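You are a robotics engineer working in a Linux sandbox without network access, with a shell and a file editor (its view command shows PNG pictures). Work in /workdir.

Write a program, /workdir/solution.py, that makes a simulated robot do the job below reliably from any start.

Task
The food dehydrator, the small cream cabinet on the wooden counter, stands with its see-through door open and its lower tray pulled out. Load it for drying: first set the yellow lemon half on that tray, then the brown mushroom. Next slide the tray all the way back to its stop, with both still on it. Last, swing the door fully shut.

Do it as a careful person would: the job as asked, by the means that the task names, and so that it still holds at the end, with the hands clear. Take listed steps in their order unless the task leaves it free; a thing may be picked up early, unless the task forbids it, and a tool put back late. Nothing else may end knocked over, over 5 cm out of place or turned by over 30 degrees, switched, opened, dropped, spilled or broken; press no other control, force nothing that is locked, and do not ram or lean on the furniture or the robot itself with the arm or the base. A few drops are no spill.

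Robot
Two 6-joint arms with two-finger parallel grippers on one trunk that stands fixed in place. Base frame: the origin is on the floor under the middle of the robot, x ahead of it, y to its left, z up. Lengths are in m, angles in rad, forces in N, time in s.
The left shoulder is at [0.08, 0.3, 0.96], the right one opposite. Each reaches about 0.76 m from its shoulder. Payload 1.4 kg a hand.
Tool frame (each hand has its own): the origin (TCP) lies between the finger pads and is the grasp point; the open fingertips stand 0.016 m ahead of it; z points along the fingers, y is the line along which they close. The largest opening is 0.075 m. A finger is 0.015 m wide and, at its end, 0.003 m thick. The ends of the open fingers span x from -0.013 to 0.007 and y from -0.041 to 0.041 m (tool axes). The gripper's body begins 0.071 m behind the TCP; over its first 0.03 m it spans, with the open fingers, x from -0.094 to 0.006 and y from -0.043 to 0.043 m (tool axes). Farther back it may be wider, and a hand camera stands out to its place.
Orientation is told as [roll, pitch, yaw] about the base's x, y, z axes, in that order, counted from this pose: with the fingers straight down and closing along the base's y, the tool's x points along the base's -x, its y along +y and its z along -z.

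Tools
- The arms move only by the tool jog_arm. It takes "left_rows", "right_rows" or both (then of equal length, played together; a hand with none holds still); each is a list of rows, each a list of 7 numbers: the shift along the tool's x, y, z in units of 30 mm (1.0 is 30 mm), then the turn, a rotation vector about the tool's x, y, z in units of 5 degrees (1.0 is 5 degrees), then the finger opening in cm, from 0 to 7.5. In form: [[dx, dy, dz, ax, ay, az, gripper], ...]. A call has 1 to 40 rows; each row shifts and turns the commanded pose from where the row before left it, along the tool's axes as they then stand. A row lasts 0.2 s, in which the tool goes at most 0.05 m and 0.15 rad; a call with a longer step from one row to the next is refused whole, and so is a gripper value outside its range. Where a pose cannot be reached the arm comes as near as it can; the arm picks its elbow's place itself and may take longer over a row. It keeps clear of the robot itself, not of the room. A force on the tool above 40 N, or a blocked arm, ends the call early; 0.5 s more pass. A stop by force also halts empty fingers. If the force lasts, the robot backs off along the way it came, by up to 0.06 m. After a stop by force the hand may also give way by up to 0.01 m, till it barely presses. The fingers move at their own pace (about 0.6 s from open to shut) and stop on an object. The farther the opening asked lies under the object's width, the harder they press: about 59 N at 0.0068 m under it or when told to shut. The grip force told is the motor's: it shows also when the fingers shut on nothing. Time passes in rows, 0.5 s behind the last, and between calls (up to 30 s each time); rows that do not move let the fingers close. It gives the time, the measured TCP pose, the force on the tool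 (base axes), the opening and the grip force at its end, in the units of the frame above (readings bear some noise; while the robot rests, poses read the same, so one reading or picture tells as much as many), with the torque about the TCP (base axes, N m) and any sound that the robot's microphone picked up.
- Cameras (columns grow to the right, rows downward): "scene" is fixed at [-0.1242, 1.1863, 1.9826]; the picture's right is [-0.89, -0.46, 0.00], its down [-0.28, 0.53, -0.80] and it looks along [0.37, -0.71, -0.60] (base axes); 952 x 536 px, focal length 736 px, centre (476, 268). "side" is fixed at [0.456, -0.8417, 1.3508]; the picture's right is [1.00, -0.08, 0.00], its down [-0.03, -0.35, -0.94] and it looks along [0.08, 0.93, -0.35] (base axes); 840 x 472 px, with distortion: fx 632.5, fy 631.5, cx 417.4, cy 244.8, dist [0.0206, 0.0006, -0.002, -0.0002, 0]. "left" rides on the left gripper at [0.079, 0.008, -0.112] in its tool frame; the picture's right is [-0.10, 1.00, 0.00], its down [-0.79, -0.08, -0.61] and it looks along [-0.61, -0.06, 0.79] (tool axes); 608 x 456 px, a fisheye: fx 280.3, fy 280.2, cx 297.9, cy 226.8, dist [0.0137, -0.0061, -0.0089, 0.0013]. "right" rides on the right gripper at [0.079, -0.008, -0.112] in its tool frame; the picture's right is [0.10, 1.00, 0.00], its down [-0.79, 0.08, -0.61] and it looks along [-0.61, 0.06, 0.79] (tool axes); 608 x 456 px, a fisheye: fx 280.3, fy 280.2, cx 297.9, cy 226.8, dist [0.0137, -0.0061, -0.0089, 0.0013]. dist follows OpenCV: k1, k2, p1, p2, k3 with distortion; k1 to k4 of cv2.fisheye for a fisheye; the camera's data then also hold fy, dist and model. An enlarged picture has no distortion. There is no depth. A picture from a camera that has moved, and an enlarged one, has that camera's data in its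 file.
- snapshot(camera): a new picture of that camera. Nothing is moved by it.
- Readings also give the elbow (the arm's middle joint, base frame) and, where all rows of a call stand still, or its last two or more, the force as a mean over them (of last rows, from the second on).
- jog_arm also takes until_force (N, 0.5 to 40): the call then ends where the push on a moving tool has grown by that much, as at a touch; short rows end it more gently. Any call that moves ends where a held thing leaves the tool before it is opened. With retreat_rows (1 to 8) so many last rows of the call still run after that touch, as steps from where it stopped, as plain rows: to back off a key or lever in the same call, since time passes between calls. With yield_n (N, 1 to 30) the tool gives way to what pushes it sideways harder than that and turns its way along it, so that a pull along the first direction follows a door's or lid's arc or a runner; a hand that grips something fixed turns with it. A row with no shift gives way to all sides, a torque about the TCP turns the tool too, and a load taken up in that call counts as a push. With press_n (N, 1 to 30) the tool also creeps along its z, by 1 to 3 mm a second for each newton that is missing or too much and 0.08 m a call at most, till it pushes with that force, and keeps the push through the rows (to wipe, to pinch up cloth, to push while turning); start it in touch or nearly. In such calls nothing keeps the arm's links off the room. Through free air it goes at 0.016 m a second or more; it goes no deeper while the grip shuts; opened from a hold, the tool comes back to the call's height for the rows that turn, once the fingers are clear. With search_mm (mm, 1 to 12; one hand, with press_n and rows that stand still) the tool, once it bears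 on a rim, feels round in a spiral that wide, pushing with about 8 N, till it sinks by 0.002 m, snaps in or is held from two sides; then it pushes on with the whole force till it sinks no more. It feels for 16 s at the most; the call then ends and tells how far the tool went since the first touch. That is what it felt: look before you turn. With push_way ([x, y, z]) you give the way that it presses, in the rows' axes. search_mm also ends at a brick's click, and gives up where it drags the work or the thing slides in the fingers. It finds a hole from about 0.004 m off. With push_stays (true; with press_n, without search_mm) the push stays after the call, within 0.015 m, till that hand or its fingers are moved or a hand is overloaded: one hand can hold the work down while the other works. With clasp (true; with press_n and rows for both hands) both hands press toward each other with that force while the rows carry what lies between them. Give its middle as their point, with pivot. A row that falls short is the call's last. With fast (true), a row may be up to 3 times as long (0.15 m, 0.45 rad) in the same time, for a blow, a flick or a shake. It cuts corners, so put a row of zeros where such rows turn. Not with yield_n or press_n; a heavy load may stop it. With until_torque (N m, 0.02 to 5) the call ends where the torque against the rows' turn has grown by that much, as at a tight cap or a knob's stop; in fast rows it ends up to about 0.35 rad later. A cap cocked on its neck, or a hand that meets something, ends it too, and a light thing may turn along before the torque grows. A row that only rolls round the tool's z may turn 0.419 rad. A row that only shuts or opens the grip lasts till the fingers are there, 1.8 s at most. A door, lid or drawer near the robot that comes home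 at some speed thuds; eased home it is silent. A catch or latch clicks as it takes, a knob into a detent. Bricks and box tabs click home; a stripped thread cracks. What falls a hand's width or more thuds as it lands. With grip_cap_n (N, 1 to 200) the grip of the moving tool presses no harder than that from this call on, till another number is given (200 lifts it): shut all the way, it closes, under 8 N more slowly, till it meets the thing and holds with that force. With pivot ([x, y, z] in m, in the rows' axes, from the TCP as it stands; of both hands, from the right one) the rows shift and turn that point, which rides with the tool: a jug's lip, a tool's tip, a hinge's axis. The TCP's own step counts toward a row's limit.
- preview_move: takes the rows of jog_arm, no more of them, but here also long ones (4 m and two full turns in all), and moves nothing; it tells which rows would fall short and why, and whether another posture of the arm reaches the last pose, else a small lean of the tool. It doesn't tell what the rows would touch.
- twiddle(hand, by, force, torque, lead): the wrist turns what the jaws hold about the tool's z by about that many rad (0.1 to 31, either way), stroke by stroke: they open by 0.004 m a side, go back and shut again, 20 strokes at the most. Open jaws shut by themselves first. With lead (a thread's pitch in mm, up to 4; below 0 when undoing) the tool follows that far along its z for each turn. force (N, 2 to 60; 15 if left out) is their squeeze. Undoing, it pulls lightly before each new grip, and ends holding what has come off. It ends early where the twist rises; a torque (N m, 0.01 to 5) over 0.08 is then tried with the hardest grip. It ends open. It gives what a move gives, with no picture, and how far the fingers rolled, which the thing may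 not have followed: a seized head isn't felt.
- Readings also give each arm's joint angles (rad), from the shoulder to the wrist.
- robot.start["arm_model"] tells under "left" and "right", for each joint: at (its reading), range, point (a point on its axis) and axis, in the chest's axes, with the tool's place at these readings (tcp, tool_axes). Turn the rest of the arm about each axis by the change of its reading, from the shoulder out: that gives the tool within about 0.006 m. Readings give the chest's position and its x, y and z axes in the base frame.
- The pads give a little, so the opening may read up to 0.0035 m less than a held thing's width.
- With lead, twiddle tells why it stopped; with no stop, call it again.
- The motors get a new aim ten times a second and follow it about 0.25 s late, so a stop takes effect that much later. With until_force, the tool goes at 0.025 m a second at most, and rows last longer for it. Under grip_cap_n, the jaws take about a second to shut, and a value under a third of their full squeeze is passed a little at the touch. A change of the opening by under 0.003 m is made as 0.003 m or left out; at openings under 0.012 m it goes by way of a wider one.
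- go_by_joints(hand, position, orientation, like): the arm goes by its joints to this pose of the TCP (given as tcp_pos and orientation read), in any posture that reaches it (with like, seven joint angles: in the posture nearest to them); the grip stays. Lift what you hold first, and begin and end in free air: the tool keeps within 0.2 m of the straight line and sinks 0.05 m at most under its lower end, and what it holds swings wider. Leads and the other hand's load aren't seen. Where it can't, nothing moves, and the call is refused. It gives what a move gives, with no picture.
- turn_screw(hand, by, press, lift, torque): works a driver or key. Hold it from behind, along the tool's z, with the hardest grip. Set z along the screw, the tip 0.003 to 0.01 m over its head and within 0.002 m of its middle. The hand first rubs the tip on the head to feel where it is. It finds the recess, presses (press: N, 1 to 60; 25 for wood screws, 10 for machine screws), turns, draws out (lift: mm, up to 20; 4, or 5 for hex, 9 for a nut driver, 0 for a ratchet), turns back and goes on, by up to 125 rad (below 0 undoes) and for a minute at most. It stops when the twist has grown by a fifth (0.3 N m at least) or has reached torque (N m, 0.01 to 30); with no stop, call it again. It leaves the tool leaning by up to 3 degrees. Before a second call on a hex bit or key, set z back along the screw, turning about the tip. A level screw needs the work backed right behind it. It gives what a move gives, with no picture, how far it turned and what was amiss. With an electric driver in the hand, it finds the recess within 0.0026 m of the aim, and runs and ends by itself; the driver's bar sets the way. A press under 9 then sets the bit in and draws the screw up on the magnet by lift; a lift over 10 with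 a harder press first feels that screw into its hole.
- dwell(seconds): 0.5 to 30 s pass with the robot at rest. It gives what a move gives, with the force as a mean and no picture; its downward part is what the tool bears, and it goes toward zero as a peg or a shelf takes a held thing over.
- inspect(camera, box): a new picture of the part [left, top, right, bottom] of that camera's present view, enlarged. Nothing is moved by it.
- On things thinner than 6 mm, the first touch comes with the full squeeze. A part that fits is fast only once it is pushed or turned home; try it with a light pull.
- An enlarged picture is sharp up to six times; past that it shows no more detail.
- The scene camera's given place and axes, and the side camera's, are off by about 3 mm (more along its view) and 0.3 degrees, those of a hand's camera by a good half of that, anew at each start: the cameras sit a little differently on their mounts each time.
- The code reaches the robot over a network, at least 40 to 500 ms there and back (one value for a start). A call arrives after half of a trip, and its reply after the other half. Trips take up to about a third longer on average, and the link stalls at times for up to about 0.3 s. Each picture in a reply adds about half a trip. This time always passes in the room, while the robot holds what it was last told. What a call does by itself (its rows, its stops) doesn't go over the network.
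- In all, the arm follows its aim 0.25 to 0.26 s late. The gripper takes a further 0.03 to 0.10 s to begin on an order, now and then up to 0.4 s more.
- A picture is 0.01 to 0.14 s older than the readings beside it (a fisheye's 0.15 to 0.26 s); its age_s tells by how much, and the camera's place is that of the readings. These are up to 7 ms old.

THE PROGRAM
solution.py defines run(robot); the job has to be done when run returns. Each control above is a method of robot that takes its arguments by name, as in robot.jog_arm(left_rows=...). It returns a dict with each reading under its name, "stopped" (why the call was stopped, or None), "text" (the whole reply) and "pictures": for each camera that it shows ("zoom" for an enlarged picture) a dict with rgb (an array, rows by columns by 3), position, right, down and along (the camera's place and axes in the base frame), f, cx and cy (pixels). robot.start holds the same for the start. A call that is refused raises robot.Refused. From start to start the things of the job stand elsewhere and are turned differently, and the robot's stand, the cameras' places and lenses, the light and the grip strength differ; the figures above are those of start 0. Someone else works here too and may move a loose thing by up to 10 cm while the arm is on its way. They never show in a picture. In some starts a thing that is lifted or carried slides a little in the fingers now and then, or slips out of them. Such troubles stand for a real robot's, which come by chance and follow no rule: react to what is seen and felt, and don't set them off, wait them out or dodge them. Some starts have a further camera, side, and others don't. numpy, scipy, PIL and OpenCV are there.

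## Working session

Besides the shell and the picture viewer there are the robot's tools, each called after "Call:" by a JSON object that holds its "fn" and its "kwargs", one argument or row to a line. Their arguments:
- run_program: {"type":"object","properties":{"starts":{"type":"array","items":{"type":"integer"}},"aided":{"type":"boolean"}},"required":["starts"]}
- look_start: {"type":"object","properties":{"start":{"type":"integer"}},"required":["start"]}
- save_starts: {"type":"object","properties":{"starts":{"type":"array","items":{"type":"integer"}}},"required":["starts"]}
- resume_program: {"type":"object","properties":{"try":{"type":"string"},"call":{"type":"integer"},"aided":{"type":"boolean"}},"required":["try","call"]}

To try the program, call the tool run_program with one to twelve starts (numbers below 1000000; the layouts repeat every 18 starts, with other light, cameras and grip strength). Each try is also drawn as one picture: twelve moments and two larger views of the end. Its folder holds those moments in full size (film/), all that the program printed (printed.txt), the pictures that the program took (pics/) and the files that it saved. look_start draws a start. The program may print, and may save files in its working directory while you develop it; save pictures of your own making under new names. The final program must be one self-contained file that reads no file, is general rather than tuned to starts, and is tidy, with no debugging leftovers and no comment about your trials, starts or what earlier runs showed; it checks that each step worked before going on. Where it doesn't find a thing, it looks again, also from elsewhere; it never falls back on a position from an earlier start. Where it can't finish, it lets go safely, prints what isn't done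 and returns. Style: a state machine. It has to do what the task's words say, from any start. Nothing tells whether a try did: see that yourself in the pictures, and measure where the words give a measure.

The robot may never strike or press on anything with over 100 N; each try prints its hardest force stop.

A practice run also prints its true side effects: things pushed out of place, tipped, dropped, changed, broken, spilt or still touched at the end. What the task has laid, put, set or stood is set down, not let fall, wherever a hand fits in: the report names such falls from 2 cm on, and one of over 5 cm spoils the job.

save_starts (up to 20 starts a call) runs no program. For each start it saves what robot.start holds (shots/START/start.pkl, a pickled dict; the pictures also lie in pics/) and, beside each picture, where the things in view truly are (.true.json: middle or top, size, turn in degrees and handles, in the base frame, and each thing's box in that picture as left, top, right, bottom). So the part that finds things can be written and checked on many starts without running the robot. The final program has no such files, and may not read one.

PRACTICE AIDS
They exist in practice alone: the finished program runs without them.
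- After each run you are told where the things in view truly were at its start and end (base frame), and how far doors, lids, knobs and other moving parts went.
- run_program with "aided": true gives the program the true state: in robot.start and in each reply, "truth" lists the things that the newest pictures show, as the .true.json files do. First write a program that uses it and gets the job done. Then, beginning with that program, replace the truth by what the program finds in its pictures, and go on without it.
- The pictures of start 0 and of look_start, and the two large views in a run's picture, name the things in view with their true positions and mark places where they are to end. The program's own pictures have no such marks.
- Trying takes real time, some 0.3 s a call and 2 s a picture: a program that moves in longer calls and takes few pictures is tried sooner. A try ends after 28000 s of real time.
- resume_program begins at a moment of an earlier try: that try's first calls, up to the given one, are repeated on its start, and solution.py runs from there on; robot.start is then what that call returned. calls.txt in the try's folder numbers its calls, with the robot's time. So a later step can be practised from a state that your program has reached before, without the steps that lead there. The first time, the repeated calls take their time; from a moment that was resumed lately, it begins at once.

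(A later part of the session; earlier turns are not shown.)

```bash
cd /workdir/dev && wc -l src/*.py && cat src/00_head.py src/10_arm.py src/20_view.py
```

```text
  177 src/00_head.py
   99 src/10_arm.py
  145 src/20_view.py
  207 src/30_cabinet.py
  243 src/40_things.py
  168 src/50_control.py
  258 src/60_plan.py
  307 src/80_job.py
 1604 total
"""Load the food dehydrator: lemon half, then mushroom, on the lower tray; tray in; door shut.

The fixed cameras find the cabinet, the food and what stands in the way. The motors' readings
miss the hand's true pose by millimetres and degrees, so every grasp, set-down and push is
aimed with the hand's own camera. The job itself is the state machine in class Job.

Cabinet frame: the origin is on the counter under the middle of the cabinet's front face,
X points into the cabinet, Y to the left as seen from the front, Z up. Lengths are in m.
"""
from collections import Counter
from contextlib import suppress
from dataclasses import dataclass, replace
from typing import Callable, NamedTuple

import cv2
import numpy as np
from scipy.linalg import block_diag
from scipy.spatial.transform import Rotation

# ------------------------------------------------------------------ sizes of things

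COUNTER_HEIGHT = 0.90
COUNTER_AHEAD, COUNTER_BESIDE = 0.225, 0.225    # its top runs on this far before the cabinet and left of its middle
CABINET_DEPTH, CABINET_HALF_WIDTH, CABINET_HEIGHT = 0.26, 0.14, 0.26
CABINET_WALL, CAVITY_TOP = 0.01, 0.19
TRAY_DEPTH, TRAY_HALF_WIDTH = 0.212, 0.124
TRAY_BOTTOM, TRAY_MESH, TRAY_RIM = 0.040, 0.043, 0.050
TRAY_HOME = 0.024                   # X of a tray's front rim when it is at its stop
TRAY_TRAVEL = 0.17
TRAY_SPACING = 0.075                # the upper tray lies this much higher
TAB_DEPTH, TAB_HALF_WIDTH, TAB_BOTTOM = 0.02, 0.03, 0.045
HINGE = np.array([-0.007, 0.138, 0.0])
DOOR_WIDTH, DOOR_TOP, DOOR_HALF_THICKNESS = 0.276, 0.195, 0.003
DOOR_WIDEST = np.radians(110)
HANDLE_RADIUS, HANDLE_STANDOFF = 0.254, 0.036

UP = np.array([0.0, 0.0, 1.0])
RANDOM = np.random.default_rng(0)


# ------------------------------------------------------------------ geometry

FINGERS_DOWN = np.diag([-1.0, 1.0, -1.0])


def unit(v):
    return v / (np.linalg.norm(v, axis=-1, keepdims=True) + 1e-12)


def turn(rotvec):
    return Rotation.from_rotvec(rotvec).as_matrix()


def rotvec(matrix):
    return Rotation.from_matrix(matrix).as_rotvec()


def combinations(*values):
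    return [grid.ravel() for grid in np.meshgrid(*values, indexing="ij")]


def heading(yaw):
    yaw = np.asarray(yaw, float)
    return np.stack([np.cos(yaw), np.sin(yaw), np.zeros_like(yaw)], -1)


def tool_axes(yaw, tilt, roll=0.0):
    """Tool axes with the fingers raised by `tilt` from straight down toward the heading `yaw`."""
    yaw, tilt, roll = np.broadcast_arrays(yaw, tilt, roll)
    angles = np.stack([yaw, -tilt, -roll], -1).reshape(-1, 3)
    axes = Rotation.from_euler("ZYZ", angles).as_matrix() @ FINGERS_DOWN
    return axes.reshape(yaw.shape + (3, 3))


@dataclass(frozen=True)
class Box:
    """A box from `low` to `high` in a frame that stands at `origin`, turned by `yaw`."""
    origin: np.ndarray
    yaw: float
    low: tuple
    high: tuple

    def local(self, points):
        return (points - self.origin) @ turn(UP * self.yaw)

    def distance(self, points):
        p = self.local(points)
        out = np.maximum(np.array(self.low) - p, p - np.array(self.high))
        return np.linalg.norm(np.maximum(out, 0), axis=-1) + np.minimum(out.max(-1), 0)

    def hides(self, eye, points):
        """Whether the box lies between the eye and each of the points."""
        start = self.local(eye)
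        way = self.local(points) - start + 1e-12
        a = (np.array(self.low) + 5e-4 - start) / way
        b = (np.array(self.high) - 5e-4 - start) / way
        enter, leave = np.minimum(a, b).max(-1), np.maximum(a, b).min(-1)
        return (enter < leave) & (enter < 1) & (leave > 0)


@dataclass(frozen=True)
class Post:
    """An upright cylinder that stands at `foot`."""
    foot: np.ndarray
    radius: float
    height: float

    def distance(self, points):
        p = points - self.foot
        side = np.hypot(p[..., 0], p[..., 1]) - self.radius
        end = np.maximum(p[..., 2] - self.height, -p[..., 2])
        return np.hypot(np.maximum(side, 0), np.maximum(end, 0)) + np.minimum(np.maximum(side, end), 0)


@dataclass(frozen=True)
class Balls:
    centres: np.ndarray
    radii: np.ndarray

    def distance(self, points):
        squares = np.sum(points ** 2, -1)[..., None] - 2 * points @ self.centres.T + np.sum(self.centres ** 2, -1)
        return (np.sqrt(np.maximum(squares, 0)) - self.radii).min(-1)


@dataclass(frozen=True)
class Cabinet:
    """Where the dehydrator stands, how far its lower tray is out and its door is open."""
    origin: np.ndarray
    yaw: float = 0.0
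    tray_out: float = TRAY_TRAVEL
    door_angle: float = DOOR_WIDEST

    @property
    def axes(self):
        return turn(UP * self.yaw)

    @property
    def tray_front(self):
        return TRAY_HOME - self.tray_out

    def point(self, local):
        return self.origin + np.asarray(local) @ self.axes.T

    def local(self, points):
        return (points - self.origin) @ self.axes

    def box(self, low, high):
        return Box(self.origin, self.yaw, low, high)

    def shell(self):
        d, w, t = CABINET_DEPTH, CABINET_HALF_WIDTH, CABINET_WALL
        return [self.box((0, -w, CAVITY_TOP), (d, w, CABINET_HEIGHT)),
                self.box((0, -w, 0), (d, t - w, CAVITY_TOP + t)),
                self.box((0, w - t, 0), (d, w, CAVITY_TOP + t)),
                self.box((d - t, -w, 0), (d, w, CAVITY_TOP + t))]

    def tray(self, upper=False):
        """The tray's plate and its tab."""
        x, z = (TRAY_HOME, TRAY_SPACING) if upper else (self.tray_front, 0.0)
        return [self.box((x, -TRAY_HALF_WIDTH, z + TRAY_BOTTOM), (x + TRAY_DEPTH, TRAY_HALF_WIDTH, z + TRAY_RIM)),
                self.box((x - TAB_DEPTH, -TAB_HALF_WIDTH, z + TAB_BOTTOM), (x, TAB_HALF_WIDTH, z + TRAY_RIM))]

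    def door(self):
        """The pane and its handle, in a frame whose -Y runs along the door and -X out of it."""
        hinge, yaw, t = self.point(HINGE), self.yaw - self.door_angle, DOOR_HALF_THICKNESS
        return [Box(hinge, yaw, (-t, -DOOR_WIDTH, 0.003), (t, 0, DOOR_TOP)),
                Box(hinge, yaw, (-HANDLE_STANDOFF, -HANDLE_RADIUS - 0.006, 0.055), (0, 0.006 - HANDLE_RADIUS, 0.145))]

    def dial(self):
        return self.box((-0.024, -0.11, 0.21), (0, -0.07, 0.25))

    def counter(self, piled=0.0):
        return self.box((-COUNTER_AHEAD, -2.0, -1.0), (0.5, COUNTER_BESIDE, piled))

    def off_limits(self):
        """The room past the counter's end, where other furniture stands."""
        return [self.box((-0.25, 0.35, -1.0), (0.5, 2.0, -0.03)), self.box((-0.17, 0.40, -0.03), (0.5, 2.0, 0.22))]


# ------------------------------------------------------------------ the arm's reach and bulk

SHOULDER_OFFSET, UPPER_ARM, FOREARM, WRIST_LINK = 0.02, 0.264, 0.2522, 0.0741
ELBOW_STRAIGHT = 0.2402             # the elbow's reading with the arm stretched
WRIST_IN_TOOL = np.array([-0.0443, 0.0, -0.166])
WIDE_OPEN = 0.075

# Balls (x, y, z, radius) in the tool frame; a finger's y counts from its inner face.
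FINGER_BALLS = np.array([
    [0.002, 0.002, 0.013, 0.003], [-0.008, 0.002, 0.013, 0.003],
    [0.003, 0.003, 0.000, 0.004], [-0.011, 0.003, 0.000, 0.004],
    [0.003, 0.006, -0.017, 0.006], [-0.017, 0.005, -0.017, 0.006],
    [0.003, 0.010, -0.036, 0.010], [-0.027, 0.008, -0.036, 0.009],
    [0.002, 0.018, -0.058, 0.013], [-0.025, 0.016, -0.058, 0.013],
    [-0.050, 0.008, -0.060, 0.010], [-0.075, 0.005, -0.063, 0.009]])
BODY_BALLS = np.array(
    [[x, y, -0.083, 0.014] for x in (-0.082, -0.056, -0.03, -0.005) for y in (-0.032, 0.0, 0.032)]
    + [[-0.044, 0.0, z, 0.031] for z in (-0.115, -0.14, -0.165, -0.19)])
CAMERA_BALLS = np.array([[x, 0.0, -0.123, 0.007] for x in (0.0, 0.02, 0.04, 0.06)]
                        + [[0.085, y, -0.120, 0.0125] for y in (-0.007, 0.007)])


def finger_balls(opening):
    one = FINGER_BALLS + [0, opening / 2, 0, 0]
    return np.vstack([one, one * [1, -1, 1, 1]])


def tip_corners(opening):
    return np.array([[x, y * (opening / 2 + 0.003), 0.016] for x in (-0.013, 0.007) for y in (-1, 1)])


class Posture(NamedTuple):
    spare: np.ndarray               # reach in hand (m); below 0 where the pose can't be taken
    shoulder: np.ndarray
    elbow: np.ndarray
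    knuckle: np.ndarray
    wrist: np.ndarray
    sideways: np.ndarray            # axis of the shoulder, elbow and knuckle
    across: np.ndarray              # axis of the wrist's swing


class Kinematics:
    """Closed-form reach of one arm, for many tool poses at once."""

    def __init__(self, start, hand):
        model = start["arm_model"][hand]
        chest = np.array(start["chest position"])
        points = np.array(model["point"])
        self.base = chest + [points[0, 0], points[0, 1], points[1, 2]]
        self.limits = np.array(model["range"])[[1, 3, 4, 5, 6]]

    def solve(self, tcp, axes):
        wrist = tcp + axes @ WRIST_IN_TOOL
        outward = unit((wrist - self.base) * [1, 1, 0])
        sideways = np.cross(UP, outward)
        x, y, z = axes[..., 0], axes[..., 1], axes[..., 2]
        swing = np.sum(z * sideways, -1)
        link = unit(z - swing[..., None] * sideways)
        across = np.cross(sideways, link)
        knuckle = wrist - WRIST_LINK * link
        shoulder = self.base + SHOULDER_OFFSET * outward
        length = np.linalg.norm(knuckle - shoulder, axis=-1)

        def inner(a, b, c):
            return np.arccos(np.clip((a * a + b * b - c * c) / (2 * a * b), -1, 1))

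        def from_upright(v):
            return np.arctan2(np.sum(v * outward, -1), v[..., 2])

        lean = from_upright(knuckle - shoulder) - inner(UPPER_ARM, length, FOREARM)
        bend = np.pi - inner(UPPER_ARM, FOREARM, length) + ELBOW_STRAIGHT
        pitch = (from_upright(link) - lean - bend + np.pi) % (2 * np.pi) - np.pi
        roll = np.arctan2(np.sum(y * across, -1), np.sum(x * across, -1))
        joints = np.stack([lean, bend, pitch, np.pi / 2 + np.arcsin(np.clip(swing, -1, 1)), roll], -1)
        room = np.minimum(joints - self.limits[:, 0], self.limits[:, 1] - joints).min(-1)
        spare = np.minimum(UPPER_ARM + FOREARM - length, 0.15 * room)
        elbow = shoulder + UPPER_ARM * (np.sin(lean)[..., None] * outward + np.cos(lean)[..., None] * UP)
        return Posture(spare, shoulder, elbow, knuckle, wrist, sideways, across)

    def balls(self, tcp, axes, opening):
        """Centres and radii of the balls that stand for the fingers, the hand and the arm, in that order."""
        hand = np.vstack([finger_balls(opening), BODY_BALLS, CAMERA_BALLS])
        at = self.solve(tcp, axes)
        links = [at.wrist - 0.072 * at.across, at.knuckle, at.elbow]
        links += [at.elbow + k * (at.knuckle - at.elbow) for k in (0.2, 0.4, 0.6, 0.8)]
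        links += [at.shoulder + k * (at.elbow - at.shoulder) for k in (0.2, 0.5, 0.8)]
        placed = tcp[..., None, :] + hand[:, :3] @ np.swapaxes(axes, -1, -2)
        return (np.concatenate([placed, np.stack(links, -2)], -2),
                np.concatenate([hand[:, 3], [0.042, 0.045, 0.06] + [0.05] * 7]))

    def effect(self, tcp, axes):
        """How small errors of the six joints and of the arm's stand turn (rows 0-2) and shift the tool."""
        at = self.solve(tcp, axes)
        joints = [(UP, self.base), (at.sideways, at.shoulder), (at.sideways, at.elbow),
                  (at.sideways, at.knuckle), (at.across, at.wrist), (axes[:, 2], at.wrist)]
        columns = [np.concatenate([axis, np.cross(axis, tcp - point)]) for axis, point in joints]
        return np.hstack([np.array(columns).T, np.eye(6)[:, 3:]])


# ------------------------------------------------------------------ pictures

FIXED_CAMERAS = ("scene", "side")
EDGE_DIRECTIONS = 8


class View:
    """One picture with its camera.

    `colour` holds brightness, warmth and redness as logarithms, so that shade changes only the
    first; `blocked` marks the pixels that show the robot itself.
    """

    def __init__(self, picture):
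        self.picture = picture
        self.eye = np.array(picture["position"], float)
        self.axes = np.stack([picture["right"], picture["down"], picture["along"]], 1).astype(float)
        self.focal = np.array([picture["f"], picture.get("fy", picture["f"])], float)
        self.centre = np.array([picture["cx"], picture["cy"]], float) - 0.5
        self.model = picture.get("model")
        self.height, self.width = picture["rgb"].shape[:2]
        self.blocked = np.zeros((self.height, self.width), np.uint8)
        light = np.log(cv2.GaussianBlur(picture["rgb"].astype(np.float32), (0, 0), 0.9) + 8.0)
        red, green, blue = cv2.split(light)
        self.colour = cv2.merge([(red + green + blue) / 3, red - blue, red - green - (red - blue) / 3])
        weighted = self.colour * np.float32([1.0, 1.0, 3.0])
        self.slope = [cv2.Sobel(weighted, cv2.CV_32F, dx, 1 - dx, ksize=3, scale=1 / 8) for dx in (1, 0)]
        self.maps = {}
        if self.model == "fisheye":
            v, u = np.mgrid[:self.height, :self.width]
            self.blocked[np.hypot(u - self.centre[0], v - self.centre[1]) > 1.1 * self.focal[0]] = 1

    def pixels(self, local):
        """Pixel positions of points given in the camera's own axes."""
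        x, y, z = local[..., 0], local[..., 1], local[..., 2]
        k = self.picture.get("dist")
        if self.model == "fisheye":
            r = np.hypot(x, y) + 1e-12
            t = np.arctan2(r, z)
            q = np.minimum(t * t, 2.0)
            scale = t * (1 + q * (k[0] + q * (k[1] + q * (k[2] + q * k[3])))) / r
            a, b = x * scale, y * scale
        else:
            z = np.maximum(z, 1e-3)
            a, b = x / z, y / z
            if self.model == "radial":
                q = np.minimum(a * a + b * b, 2.0)
                scale = 1 + q * (k[0] + q * (k[1] + q * k[4]))
                a, b = (a * scale + 2 * k[2] * a * b + k[3] * (q + 2 * a * a),
                        b * scale + 2 * k[3] * a * b + k[2] * (q + 2 * b * b))
        return np.stack([a, b], -1) * self.focal + self.centre

    def project(self, points):
        return self.pixels((points - self.eye) @ self.axes)

    def size_of(self, length, point):
        """How many pixels a length takes up at this point."""
        offset = point - self.eye
        depth = np.linalg.norm(offset, axis=-1) if self.model == "fisheye" else offset @ self.axes[:, 2]
        return self.focal[0] * length / np.maximum(depth, 1e-3)

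    def index(self, uv):
        u = np.clip(np.rint(uv[..., 0]), 0, self.width - 1).astype(int)
        v = np.clip(np.rint(uv[..., 1]), 0, self.height - 1).astype(int)
        return v, u

    def shows(self, uv):
        inside = (uv[..., 0] > 2) & (uv[..., 0] < self.width - 3) & (uv[..., 1] > 2) & (uv[..., 1] < self.height - 3)
        return inside & (self.blocked[self.index(uv)] == 0)

    def block(self, centres, radii, margin):
        """Mark what the balls cover in the picture."""
        for centre, radius in zip(centres, radii):
            if (centre - self.eye) @ self.axes[:, 2] > radius:
                u, v = np.clip(self.project(centre), -1e4, 1e4)
                cv2.circle(self.blocked, (int(u), int(v)), int(self.size_of(radius + margin, centre)), 1, -1)

    def contrast(self, uv, normal):
        """The change of colour per pixel across an edge with this normal."""
        grid = uv.reshape(-1, 1, 2).astype(np.float32)
        grid = np.concatenate([grid, np.zeros((-len(grid) % 256, 1, 2), np.float32)]).reshape(-1, 256, 2)
        dx, dy = (cv2.remap(s, grid, None, cv2.INTER_LINEAR).reshape(-1, 3)[:uv.size // 2].reshape(uv.shape[:-1] + (3,))
                  for s in self.slope)
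        return np.linalg.norm(dx * normal[..., :1] + dy * normal[..., 1:], axis=-1)

    def edge_maps(self, reach):
        """For each direction, how surely an edge runs that way within about `reach` pixels."""
        if reach not in self.maps:
            if 0 not in self.maps:
                self.maps[0] = [self.thin_edges(k * np.pi / EDGE_DIRECTIONS) for k in range(EDGE_DIRECTIONS)]
            disc = cv2.getStructuringElement(cv2.MORPH_ELLIPSE, (2 * int(reach / 2 + 0.5) + 1,) * 2)
            self.maps[reach] = np.stack([cv2.GaussianBlur(cv2.dilate(m, disc), (0, 0), reach / 2)
                                         for m in self.maps[0]])
        return self.maps[reach]

    def thin_edges(self, angle):
        c, s = float(np.cos(angle)), float(np.sin(angle))
        across = np.linalg.norm(self.slope[0] * c + self.slope[1] * s, axis=-1)
        along = np.linalg.norm(self.slope[1] * c - self.slope[0] * s, axis=-1)
        strength = np.maximum(across - 1.5 * along - 0.004, 0)
        return (strength / (strength + 0.025) * (1 - self.blocked)).astype(np.float32)

    def edge_score(self, uv, normal, reach):
        direction = np.rint(np.arctan2(normal[..., 1], normal[..., 0]) * EDGE_DIRECTIONS / np.pi)
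        return self.edge_maps(reach)[(direction.astype(int) % EDGE_DIRECTIONS, *self.index(uv))]

    def nearest_edges(self, uv, normal, reach):
        """Along each normal: the offset (pixels) of the likeliest edge, and how clear it is."""
        steps = np.arange(-np.ceil(reach) - 1, np.ceil(reach) + 1.1, 0.5)
        line = uv[:, None] + steps[:, None] * normal[:, None]
        profile = self.contrast(line, normal[:, None])
        before, here, after = profile[:, :-2], profile[:, 1:-1], profile[:, 2:]
        clear = np.where((here >= before) & (here > after), here / (here + 0.04), 0) * self.shows(line[:, 1:-1])
        best = np.argmax(clear * np.exp(-0.5 * (steps[1:-1] / reach) ** 2), 1)
        pick = np.arange(len(uv)), best
        bend = np.minimum(before[pick] - 2 * here[pick] + after[pick], -1e-9)
        return steps[1:-1][best] + 0.25 * np.clip((before[pick] - after[pick]) / bend, -1, 1), clear[pick]


def image_normals(view, points, tangents):
    uv = view.project(points)
    way = unit(view.project(points + 1e-3 * tangents) - uv)
    return uv, np.stack([way[..., 1], -way[..., 0]], -1)


def moved(picture, twist, position):
    """The same picture, with its camera turned by the matrix `twist` and put at `position`."""
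    return {**picture, "position": position, **{name: twist @ picture[name] for name in ("right", "down", "along")}}


def hand_view(picture, tcp, axes, opening):
    """A hand camera's picture, with the gripper marked."""
    view = View(picture)
    g = opening / 2
    finger = np.array([[0.008, g - 0.001, 0.017], [-0.014, g - 0.001, 0.017], [0.008, g + 0.005, 0.017],
                       [0.008, g + 0.028, -0.057], [0.008, g - 0.001, -0.07], [0.008, g + 0.028, -0.068],
                       [-0.05, g - 0.001, -0.05], [-0.085, g + 0.012, -0.06]])
    body = np.array([[x, y, z] for x in (-0.094, 0.008) for y in (-0.052, 0.052) for z in (-0.06, -0.2)])
    for corners in (finger, finger * [1, -1, 1], body):
        uv = view.project(tcp + corners @ axes.T)
        cv2.fillConvexPoly(view.blocked, cv2.convexHull(np.rint(uv).astype(np.int32)), 1)
    view.blocked = cv2.dilate(view.blocked, np.ones((7, 7), np.uint8))
    return view
```

```bash
cd /workdir/dev && cat src/30_cabinet.py src/40_things.py
```

```text
# ------------------------------------------------------------------ finding the cabinet

def box_edges(box, eye, spacing, outline_only):
    """Points and tangents along the box's edges that face the eye."""
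    low, high, seen_from = np.array(box.low), np.array(box.high), box.local(eye)
    axes = turn(UP * box.yaw)
    points, tangents = [], []
    for k in range(3):
        i, j = (k + 1) % 3, (k + 2) % 3
        count = max(1, round((high[k] - low[k]) / spacing))
        for a, faces_a in ((low[i], seen_from[i] < low[i]), (high[i], seen_from[i] > high[i])):
            for b, faces_b in ((low[j], seen_from[j] < low[j]), (high[j], seen_from[j] > high[j])):
                if (faces_a != faces_b) if outline_only else (faces_a or faces_b):
                    p = np.empty((count, 3))
                    p[:, i], p[:, j] = a, b
                    p[:, k] = low[k] + (np.arange(count) + 0.5) / count * (high[k] - low[k])
                    points.append(box.origin + p @ axes.T)
                    tangents.append(np.tile(axes[:, k], (count, 1)))
    return np.vstack(points), np.vstack(tangents)


def cabinet_edges(cabinet, eye, spacing):
    """The cabinet's edges that can be seen from the eye: points, tangents, and which are the tray's."""
    d, w, t = CABINET_DEPTH, CABINET_HALF_WIDTH, CABINET_WALL
    seam, rounding = CAVITY_TOP + t, 0.003
    parts = []
    p, way = box_edges(cabinet.box((0, -w, 0), (d, w, seam)), eye, spacing, False)
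    parts.append((p, way, 0))
    head = cabinet.box((rounding, rounding - w, seam), (d - rounding, w - rounding, CABINET_HEIGHT - rounding))
    p, way = box_edges(head, eye, spacing, False)
    above = cabinet.local(p)[:, 2] > seam + 1e-3
    parts.append((p[above], way[above], 0))
    if cabinet.local(eye)[0] < 0:
        p, way = box_edges(cabinet.box((0, t - w, t), (1e-6, w - t, CAVITY_TOP)), eye, spacing, False)
        flat = np.abs(way @ cabinet.axes[:, 0]) < 0.5
        parts.append((p[flat], way[flat], 0))
    for upper in (False, True):
        plate, tab = cabinet.tray(upper)
        p, way = box_edges(plate, eye, spacing * 0.6, True)
        x = cabinet.local(p)[:, 0]
        keep = x < max(plate.low[0] + 1e-3, 0.0)
        parts.append((p[keep], way[keep], not upper))
        p, way = box_edges(tab, eye, spacing * 0.4, True)
        keep = cabinet.local(p)[:, 0] < tab.high[0] - 1e-3
        parts.append((p[keep], way[keep], not upper))
    points, tangents = np.vstack([p for p, _, _ in parts]), np.vstack([way for _, way, _ in parts])
    on_tray = np.concatenate([np.full(len(p), bool(flag)) for p, _, flag in parts])
    solids = [head] + cabinet.shell()[1:] + cabinet.tray() + cabinet.tray(True)
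    solids.append(cabinet.box((0, -w, CAVITY_TOP), (d, w, seam)))
    seen = ~np.any([solid.hides(eye, points) for solid in solids], 0)
    return points[seen], tangents[seen], on_tray[seen]


def mean_edge_score(view, uv, normal, reach):
    """Mean edge score over the last axis; points out of sight count as a little better than no edge."""
    score = np.where(view.shows(uv), view.edge_score(uv, normal, reach), 0.3)
    return score.mean(-1)


def search_cabinet(views, reach_from):
    """Try the cabinet's outline at every place on the counter that the arms could work at."""
    best = (-1.0, None)
    step = 0.012
    offsets = np.stack(np.meshgrid(np.arange(-4, 5) * step, np.arange(-4, 5) * step, [0.0]), -1).reshape(-1, 1, 3)
    for x in np.arange(0.5, 1.0, 9 * step):
        for y in np.arange(-0.45, 0.5, 9 * step):
            for yaw in np.radians([-16, -8, 0, 8, 16]):
                guess = Cabinet(np.array([reach_from[0] + x, reach_from[1] + y, COUNTER_HEIGHT]), yaw, TRAY_TRAVEL - 0.01)
                score = 0
                for view in views:
                    points, tangents, _ = cabinet_edges(guess, view.eye, 0.03)
                    uv, normal = image_normals(view, points + offsets, tangents)
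                    score = score + mean_edge_score(view, uv, normal, int(np.ceil(view.size_of(step * 0.7, guess.origin))))
                k = np.argmax(score)
                if score[k] > best[0]:
                    best = (score[k], replace(guess, origin=guess.origin + offsets[k, 0]))
    return best[1]


def fit_edges(shape_of, views, spread, widths, start=None):
    """Bring a model's edges onto those in the pictures.

    `shape_of(x)` gives, for each view, a function of the unknowns that places the model's edge
    points, and their tangents. The unknowns are `spread` (a matrix) times standard normal numbers.
    Returns the unknowns, their covariance and the share of the points that found their edge.
    """
    z = np.zeros(len(spread)) if start is None else np.linalg.solve(spread, start)
    for width in widths:
        targets, clear, shown = [], [], []
        for view, (place, tangents) in zip(views, shape_of(spread @ z)):
            uv, normal = image_normals(view, place(spread @ z), tangents)
            offset, quality = view.nearest_edges(uv, normal, width)
            targets.append((view, place, uv + offset[:, None] * normal, normal))
            clear.append(quality * view.shows(uv))
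            shown.append(view.shows(uv))
        clear, shown = np.concatenate(clear), np.concatenate(shown)

        def misses(y):
            return np.concatenate([np.sum((view.project(place(spread @ y)) - uv) * normal, -1)
                                   for view, place, uv, normal in targets])

        miss = misses(z)
        slope = np.stack([(misses(z + 1e-2 * e) - miss) / 1e-2 for e in np.eye(len(z))], 1)
        for _ in range(4):
            weight = clear / (1 + (miss / max(0.4 * width, 0.8)) ** 2) / max(0.5 * width, 1.5) ** 2
            stiffness = slope.T @ (weight[:, None] * slope) + np.eye(len(z))
            z = z - np.linalg.solve(stiffness, slope.T @ (weight * miss) + z)
            miss = misses(z)
    found = (np.abs(miss) < 1.5) & (clear > 0.25)
    return spread @ z, spread @ np.linalg.solve(stiffness, spread.T), found.sum() / max(shown.sum(), 20)


def refine_cabinet(views, guess):
    """Fit the cabinet's place, the tray's travel and each camera's own small turn and shift."""
    def cabinet_of(x):
        return replace(guess, origin=guess.origin + x[:3], yaw=guess.yaw + x[3], tray_out=guess.tray_out + x[4])

    def shape_of(now):
        cabinet, shapes = cabinet_of(now), []
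        for k, view in enumerate(views):
            points, tangents, on_tray = cabinet_edges(cabinet, view.eye, 0.012)

            def place(x, local=cabinet.local(points), on_tray=on_tray, eye=view.eye, k=5 + 6 * k):
                p = cabinet_of(x).point(local - np.outer(on_tray, [x[4] - now[4], 0, 0]))
                return eye + (p - eye) @ turn(x[k:k + 3]).T + x[k + 3:k + 6]
            shapes.append((place, tangents))
        return shapes

    doubts = [[np.radians(3)] * 3 + [0.008] * 3 if view.model == "fisheye" else [np.radians(0.3)] * 3 + [0.004] * 3
              for view in views]
    spread = np.concatenate([[0.03, 0.03, 0.001, 0.1, 0.02], *doubts])
    x, _, share = fit_edges(shape_of, views, np.diag(spread), (10, 7, 5, 3, 2, 2))
    return cabinet_of(x), -x[5:].reshape(-1, 6), share


def sight_cabinet(view, tcp, cabinet, effect, covariance):
    """Fit the cabinet's edges in a hand picture.

    The unknowns are the arm's errors, which have this covariance and turn the hand about the TCP
    and shift it as the matrix `effect` tells, and, last, a change of the tray's travel.
    """
    spread = block_diag(np.linalg.cholesky(covariance), 0.002)
    count = len(spread)

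    def edges(now, spacing):
        move = effect @ now[:-1]
        eye = tcp + move[3:] + turn(move[:3]) @ (view.eye - tcp)
        points, tangents, on_tray = cabinet_edges(replace(cabinet, tray_out=cabinet.tray_out + now[-1]), eye, spacing)
        slide = np.outer(on_tray, -cabinet.axes[:, 0])

        def place(x, along=0.0):
            move = x[..., :-1] @ effect.T
            p = points + along * tangents + (x[..., -1, None, None] - now[-1]) * slide
            return tcp + (p - tcp - move[..., None, 3:]) @ turn(move[..., :3])
        return place, tangents @ turn(move[:3])

    place, _ = edges(np.zeros(count), 0.025)
    tries = RANDOM.normal(size=(4000, count))
    for reach, scatter in ((10, 0.35), (7, 0.22), (5, 0.14), (3, 0.08)):
        uv = view.project(place(tries @ spread.T))
        way = view.project(place(tries @ spread.T, 1e-3)) - uv
        score = mean_edge_score(view, uv, np.stack([way[..., 1], -way[..., 0]], -1), reach)
        best = tries[np.argsort(0.002 * np.sum(tries ** 2, -1) - score)[:40]]
        tries = np.vstack([best, np.repeat(best, 30, 0) + RANDOM.normal(size=(1200, count)) * scatter])
    fits = [fit_edges(lambda now: [edges(now, 0.01)], [view], spread, (7, 5, 3, 2, 2), spread @ start)
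            for start in (np.zeros(count), *best[::10])]
    return max(fits, key=lambda fit: fit[2] - 0.003 * np.sum(np.linalg.solve(spread, fit[0]) ** 2))


def outline_score(views, boxes, solids, keep):
    """How well those points of the boxes' outlines that `keep` picks lie on edges in the pictures."""
    scores = []
    for view in views:
        parts = [box_edges(box, view.eye, spacing, True) for box, spacing in zip(boxes, (0.012, 0.005))]
        points, tangents = (np.vstack(column) for column in zip(*parts))
        points, tangents = points[keep(points)], tangents[keep(points)]
        uv, normal = image_normals(view, points, tangents)
        seen = view.shows(uv) & ~np.any([solid.hides(view.eye, points) for solid in solids], 0)
        scores.append(np.where(seen, view.edge_score(uv, normal, 2), 0.25).mean())
    return np.mean(scores)


def door_score(views, cabinet):
    """How well the door's rim and handle fit the pictures."""
    pane, handle = cabinet.door()
    bar = replace(handle, high=(handle.low[0] + 0.01, *handle.high[1:]))
    return outline_score(views, [pane, bar], cabinet.shell() + cabinet.tray(), lambda p: pane.local(p)[:, 1] < -0.04)


def tray_score(views, cabinet):
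    """How well the lower tray's front rim and tab fit the pictures."""
    return outline_score(views, cabinet.tray(), cabinet.shell() + cabinet.tray(upper=True),
                         lambda p: cabinet.local(p)[:, 0] < cabinet.tray_front + 0.001)


def find_door(views, cabinet, angles, bias=0.0):
    """The cabinet with its door at the likeliest of these angles; `bias` favours the wider ones."""
    options = [replace(cabinet, door_angle=angle) for angle in angles]
    return max(options, key=lambda option: door_score(views, option) + bias * option.door_angle)


def find_tray(views, cabinet):
    """The cabinet with its lower tray at the likeliest place along its runners."""
    options = [replace(cabinet, tray_out=travel) for travel in np.arange(-0.004, TRAY_TRAVEL, 0.002)]
    return max(options, key=lambda option: tray_score(views, option))


# ------------------------------------------------------------------ finding loose things

def above(value, limit, softness):
    return 0.5 + 0.5 * np.tanh((value - limit) / softness)


def looks_like_lemon(brightness, warmth, redness):
    return above(-redness, 0.11, 0.04) * above(warmth, -0.25, 0.1) * above(brightness, -1.3, 0.2)


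def looks_like_mushroom(brightness, warmth, redness):
    return (above(redness, 0.028, 0.014) * above(-redness, -0.15, 0.03)
            * above(warmth, -0.36, 0.07) * above(-warmth, -0.16, 0.07) * above(brightness, -1.4, 0.2))


def looks_like_metal(brightness, warmth, redness):
    return above(-warmth, 0.3, 0.1) * above(warmth, -0.95, 0.1) * above(brightness, -0.9, 0.2)


@dataclass(frozen=True, eq=False)
class Kind:
    """A round thing: its (radius, height) profile and a test of its colour against the counter's."""
    name: str
    profile: np.ndarray
    looks_like: Callable
    stand: float = 0.0              # radius of what it stands on
    tumbles: tuple = ()             # the slants at which it may come to lie after a fall
    grip_height: float = 0.0        # the fingers take it this high over its base ...
    pad: np.ndarray = None          # ... with this point of the tool ...
    squeeze: float = 0.0            # ... and this force (N)
    may_lean: float = 0.0           # it still comes to stand when let go at this slant

    @property
    def radius(self):
        return self.profile[:, 0].max()

    @property
    def width(self):
        return 2 * self.radius

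    @property
    def release(self):
        return min(self.width + 0.016, WIDE_OPEN)

    @property
    def height(self):
        return self.profile[:, 1].max()

    @property
    def middle(self):
        return (self.profile[:, 1].min() + self.height) / 2

    def depth(self, axis):
        """How far the thing reaches below its middle when its axis points this way."""
        rise = axis[..., 2:]
        hull = np.vstack([[self.stand, 0.0], self.profile])
        return np.max(np.sqrt(np.maximum(1 - rise ** 2, 0)) * hull[:, 0] - rise * (hull[:, 1] - self.middle), -1)

    def outline(self, middle, axis, eye, count):
        """Points round the thing's silhouette, and the tangents there."""
        sight = middle - eye
        distance = np.linalg.norm(sight, axis=-1)[..., None, None]
        ahead = unit(sight)[..., None, :]
        side = unit(np.cross(ahead, axis))
        angle = ((np.arange(count) + 0.5) * 2 * np.pi / count)[:, None]
        outward = np.cos(angle) * side + np.sin(angle) * np.cross(side, ahead)
        normal = unit(outward - self.radius / distance * ahead)
        rise = normal @ axis
        level = normal - rise[..., None] * axis
        support = np.stack([np.linalg.norm(level, axis=-1), rise], -1) @ self.profile.T
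        rim = self.profile[np.argmax(support, -1)] - [0, self.middle]
        return middle[..., None, :] + rim[..., :1] * unit(level) + rim[..., 1:] * axis, np.cross(ahead, outward)


@dataclass(frozen=True, eq=False)
class Food:
    """A thing of this kind where it was seen."""
    kind: Kind
    middle: np.ndarray
    axis: np.ndarray

    @classmethod
    def resting(cls, kind, spot, axis=UP):
        return cls(kind, spot + kind.depth(axis) * UP, axis)

    @property
    def foot(self):
        return self.middle - self.kind.depth(self.axis) * UP

    def bulk(self):
        return Post(self.foot, self.kind.radius + 0.001, self.kind.depth(self.axis) + self.kind.depth(-self.axis))


def rounded(*corners):
    """A profile through these (radius, height) corners, given in mm, with its corners eased."""
    points = np.array(corners) / 1000
    cuts = np.stack([0.75 * points[:-1] + 0.25 * points[1:], 0.25 * points[:-1] + 0.75 * points[1:]], 1)
    return np.vstack([points[0], cuts.reshape(-1, 2), points[-1]])


LEMON = Kind("lemon half",
             rounded((27.4, 0), (27.2, 5), (25.9, 10), (23.6, 14.7), (19.8, 19.5), (11.5, 24.5), (4.8, 28.3), (1, 29.3)),
             looks_like_lemon, stand=0.027, tumbles=(np.radians(155),),
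             grip_height=0.011, pad=np.array([-0.001, 0.0, 0.011]), squeeze=4.5, may_lean=np.radians(18))
MUSHROOM = Kind("mushroom",
                rounded((19.3, 15), (21.2, 16), (23.4, 20), (24.2, 25), (23.4, 30), (21, 35), (16, 39.5), (1, 44.5)),
                looks_like_mushroom, stand=0.009, tumbles=(np.radians(45), np.radians(170)),
                grip_height=0.026, pad=np.array([-0.003, 0.0, 0.005]), squeeze=1.8, may_lean=np.radians(6))
CAN_RADIUS, CAN_HEIGHT = 0.0265, 0.088
CAN_LID = Kind("lid", np.array([[0.022, 0.0]]), looks_like_metal)


def wood_colour(view, cabinet):
    """The counter's colour in this picture, from the stretch before and beside the cabinet."""
    uv = view.project(places(cabinet.origin, cabinet.axes, (-0.2, 0.2, 0.008), (-0.7, 0.2, 0.008)))
    colours = view.colour[view.index(uv[view.shows(uv)])]
    colours = colours[(colours[:, 1] > 0.3) & (np.abs(colours[:, 2]) < 0.1)]
    return np.median(colours, 0) if len(colours) > 30 else np.array([4.9, 0.67, 0.0])


def places(middle, axes, *spans):
    """A grid of places about a point; each span is (from, to, step) along one of the axes."""
    grid = combinations(*(np.arange(low, high + 1e-6, step) for low, high, step in spans))
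    return middle + np.stack(grid, 1) @ axes.T[:len(spans)]


def thing_scores(view, wood, kind, middles, axis, solids):
    """For each place: how well the thing's colour and outline fit there, and how much of it is in sight."""
    points, tangents = kind.outline(middles, axis, view.eye, 16)
    middle = points.mean(1, keepdims=True)
    inner = np.concatenate([middle + 0.75 * (points - middle), middle + 0.35 * (points[:, ::2] - middle)], 1)
    outer = middle + 1.35 * (points - middle)

    def sample(where):
        uv = view.project(where)
        seen = view.shows(uv)
        for solid in solids:
            seen &= ~solid.hides(view.eye, where)
        return uv, seen

    def mean(values, seen):
        return np.sum(values * seen, 1) / np.maximum(seen.sum(1), 3)

    def likeness(uv):
        return kind.looks_like(*np.moveaxis(view.colour[view.index(uv)] - wood, -1, 0))

    uv, in_sight = sample(inner)
    inside = mean(likeness(uv), in_sight)
    uv, seen = sample(outer)
    outside = mean(likeness(uv), seen)
    uv, seen = sample(points)
    reach = int(np.clip(view.size_of(0.003, middles.mean(0)), 2, 5))
    edges = mean(view.edge_score(uv, image_normals(view, points, tangents)[1], reach), seen)
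    return 0.65 * inside - 0.35 * outside + 0.5 * edges * np.sqrt(inside), in_sight.mean(1)


def can_scores(view, wood, feet, solids):
    """A can shows a metal lid over an upright wall that is neither bare wood nor metal."""
    lid, in_sight = thing_scores(view, wood, CAN_LID, feet + CAN_HEIGHT * UP, UP, solids)
    heights = np.linspace(0.012, 0.075, 8)[:, None, None]
    sideways = unit(np.cross(feet - view.eye, UP))[:, None, None] * np.array([-1, 1])[:, None] * CAN_RADIUS
    walls = (feet[:, None, None] + heights * UP + sideways).reshape(len(feet), -1, 3)
    uv, normal = image_normals(view, walls, UP)
    wall = mean_edge_score(view, uv, normal, int(np.clip(view.size_of(0.003, feet.mean(0)), 2, 5)))
    front = feet[:, None] + heights[:5, 0] * UP - CAN_RADIUS * unit((feet - view.eye) * [1, 1, 0])[:, None]
    label = above((view.colour[view.index(view.project(front))] - wood)[..., 1], -0.42, 0.1).mean(1)
    return (0.6 * lid + 0.7 * wall * np.sqrt(np.maximum(lid, 0))) * (0.4 + 0.6 * label), in_sight


def pooled(results):
    """One score for each place from the scores of several pictures."""
    score, in_sight = (np.array(column) for column in zip(*results))
    return np.sum(score * in_sight, 0) / (np.sum(in_sight, 0) + 0.15)


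def peaks(points, score, apart, least):
    """The points with the best scores over `least`, none of them nearer to another than `apart`."""
    score, found = score.copy(), []
    while score.max() > least:
        found.append(points[np.argmax(score)])
        score[np.linalg.norm(points - found[-1], axis=1) < apart] = least
    return found


def fit_food(views, food, spread, solids=()):
    """Fit the food's outline; returns it at its new place, and the share of the outline that was found."""
    def shape_of(now):
        shapes = []
        for view in views:
            points, tangents = food.kind.outline(food.middle + now, food.axis, view.eye, 60)
            seen = ~np.any([np.zeros(60, bool)] + [solid.hides(view.eye, points) for solid in solids], 0)
            shapes.append((lambda x, p=points[seen]: p + x - now, tangents[seen]))
        return shapes

    x, _, share = fit_edges(shape_of, views, np.diag(spread), (7, 5, 3, 2, 2))
    return replace(food, middle=food.middle + x), share


def find_food(views, cabinet, kind):
    """The thing where it likeliest lies, on the counter or on the tray, and its score."""
    inset = 0.02
    spots = np.vstack([
        places(cabinet.origin, cabinet.axes, (-COUNTER_AHEAD, 0.16, 0.007), (-0.72, 0.14, 0.007)),
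        places(cabinet.point([cabinet.tray_front, 0, TRAY_MESH]), cabinet.axes,
               (inset, TRAY_DEPTH - inset, 0.007), (inset - TRAY_HALF_WIDTH, TRAY_HALF_WIDTH - inset, 0.007))])
    plate = cabinet.tray()[0]
    solids = cabinet.shell() + [replace(plate, high=(*plate.high[:2], TRAY_MESH)), cabinet.tray(upper=True)[0]]
    woods = [wood_colour(view, cabinet) for view in views]

    def scores(where, axis):
        middles = where + kind.depth(axis) * UP
        return pooled([thing_scores(view, wood, kind, middles, axis, solids) for view, wood in zip(views, woods)])

    score = scores(spots, UP)
    spots = np.vstack([places(spot, cabinet.axes, *[(-0.012, 0.012, 0.003)] * 2)
                       for spot in peaks(spots, score, 0.03, score.max() - 0.15)[:5]])
    axes = [UP] + [np.cos(slant) * UP + np.sin(slant) * heading(yaw)
                   for slant in kind.tumbles for yaw in np.radians(np.arange(0, 360, 30))]
    table = np.array([scores(spots, axis) - (0 if axis is UP else 0.04) for axis in axes])
    lie, spot = np.unravel_index(np.argmax(table), table.shape)
    food, _ = fit_food(views, Food.resting(kind, spots[spot], axes[lie]), [0.005, 0.005, 0.001], solids)
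    return food, table.max()


def find_cans(views, cabinet):
    feet = places(cabinet.origin, cabinet.axes, (-COUNTER_AHEAD, 0.1, 0.006), (-0.75, -0.16, 0.006))
    score = pooled([can_scores(view, wood_colour(view, cabinet), feet, cabinet.shell()) for view in views])
    return [Post(foot, CAN_RADIUS, CAN_HEIGHT) for foot in peaks(feet, score, 2 * CAN_RADIUS, 0.45)]


def spot_food(view, cabinet, food):
    """Where a hand picture shows the food; None if it isn't near where it is expected."""
    ahead = unit(food.middle - view.eye)
    side = unit(np.cross(ahead, UP))
    middles = places(food.middle, np.stack([ahead, side, np.cross(side, ahead)], 1),
                     (-0.02, 0.02, 0.005), (-0.021, 0.021, 0.003), (-0.015, 0.015, 0.003))
    score = pooled([thing_scores(view, wood_colour(view, cabinet), food.kind, middles, food.axis, [])])
    best = np.argmax(score - 4 * np.linalg.norm(middles - food.middle, axis=1))
    found, share = fit_food([view], replace(food, middle=middles[best]), [0.004] * 3)
    sure = score[best] > 0.5 and share > 0.68 if food.axis[2] > 0.9 else score[best] > 0.25 and share > 0.45
    return found if sure else None
```

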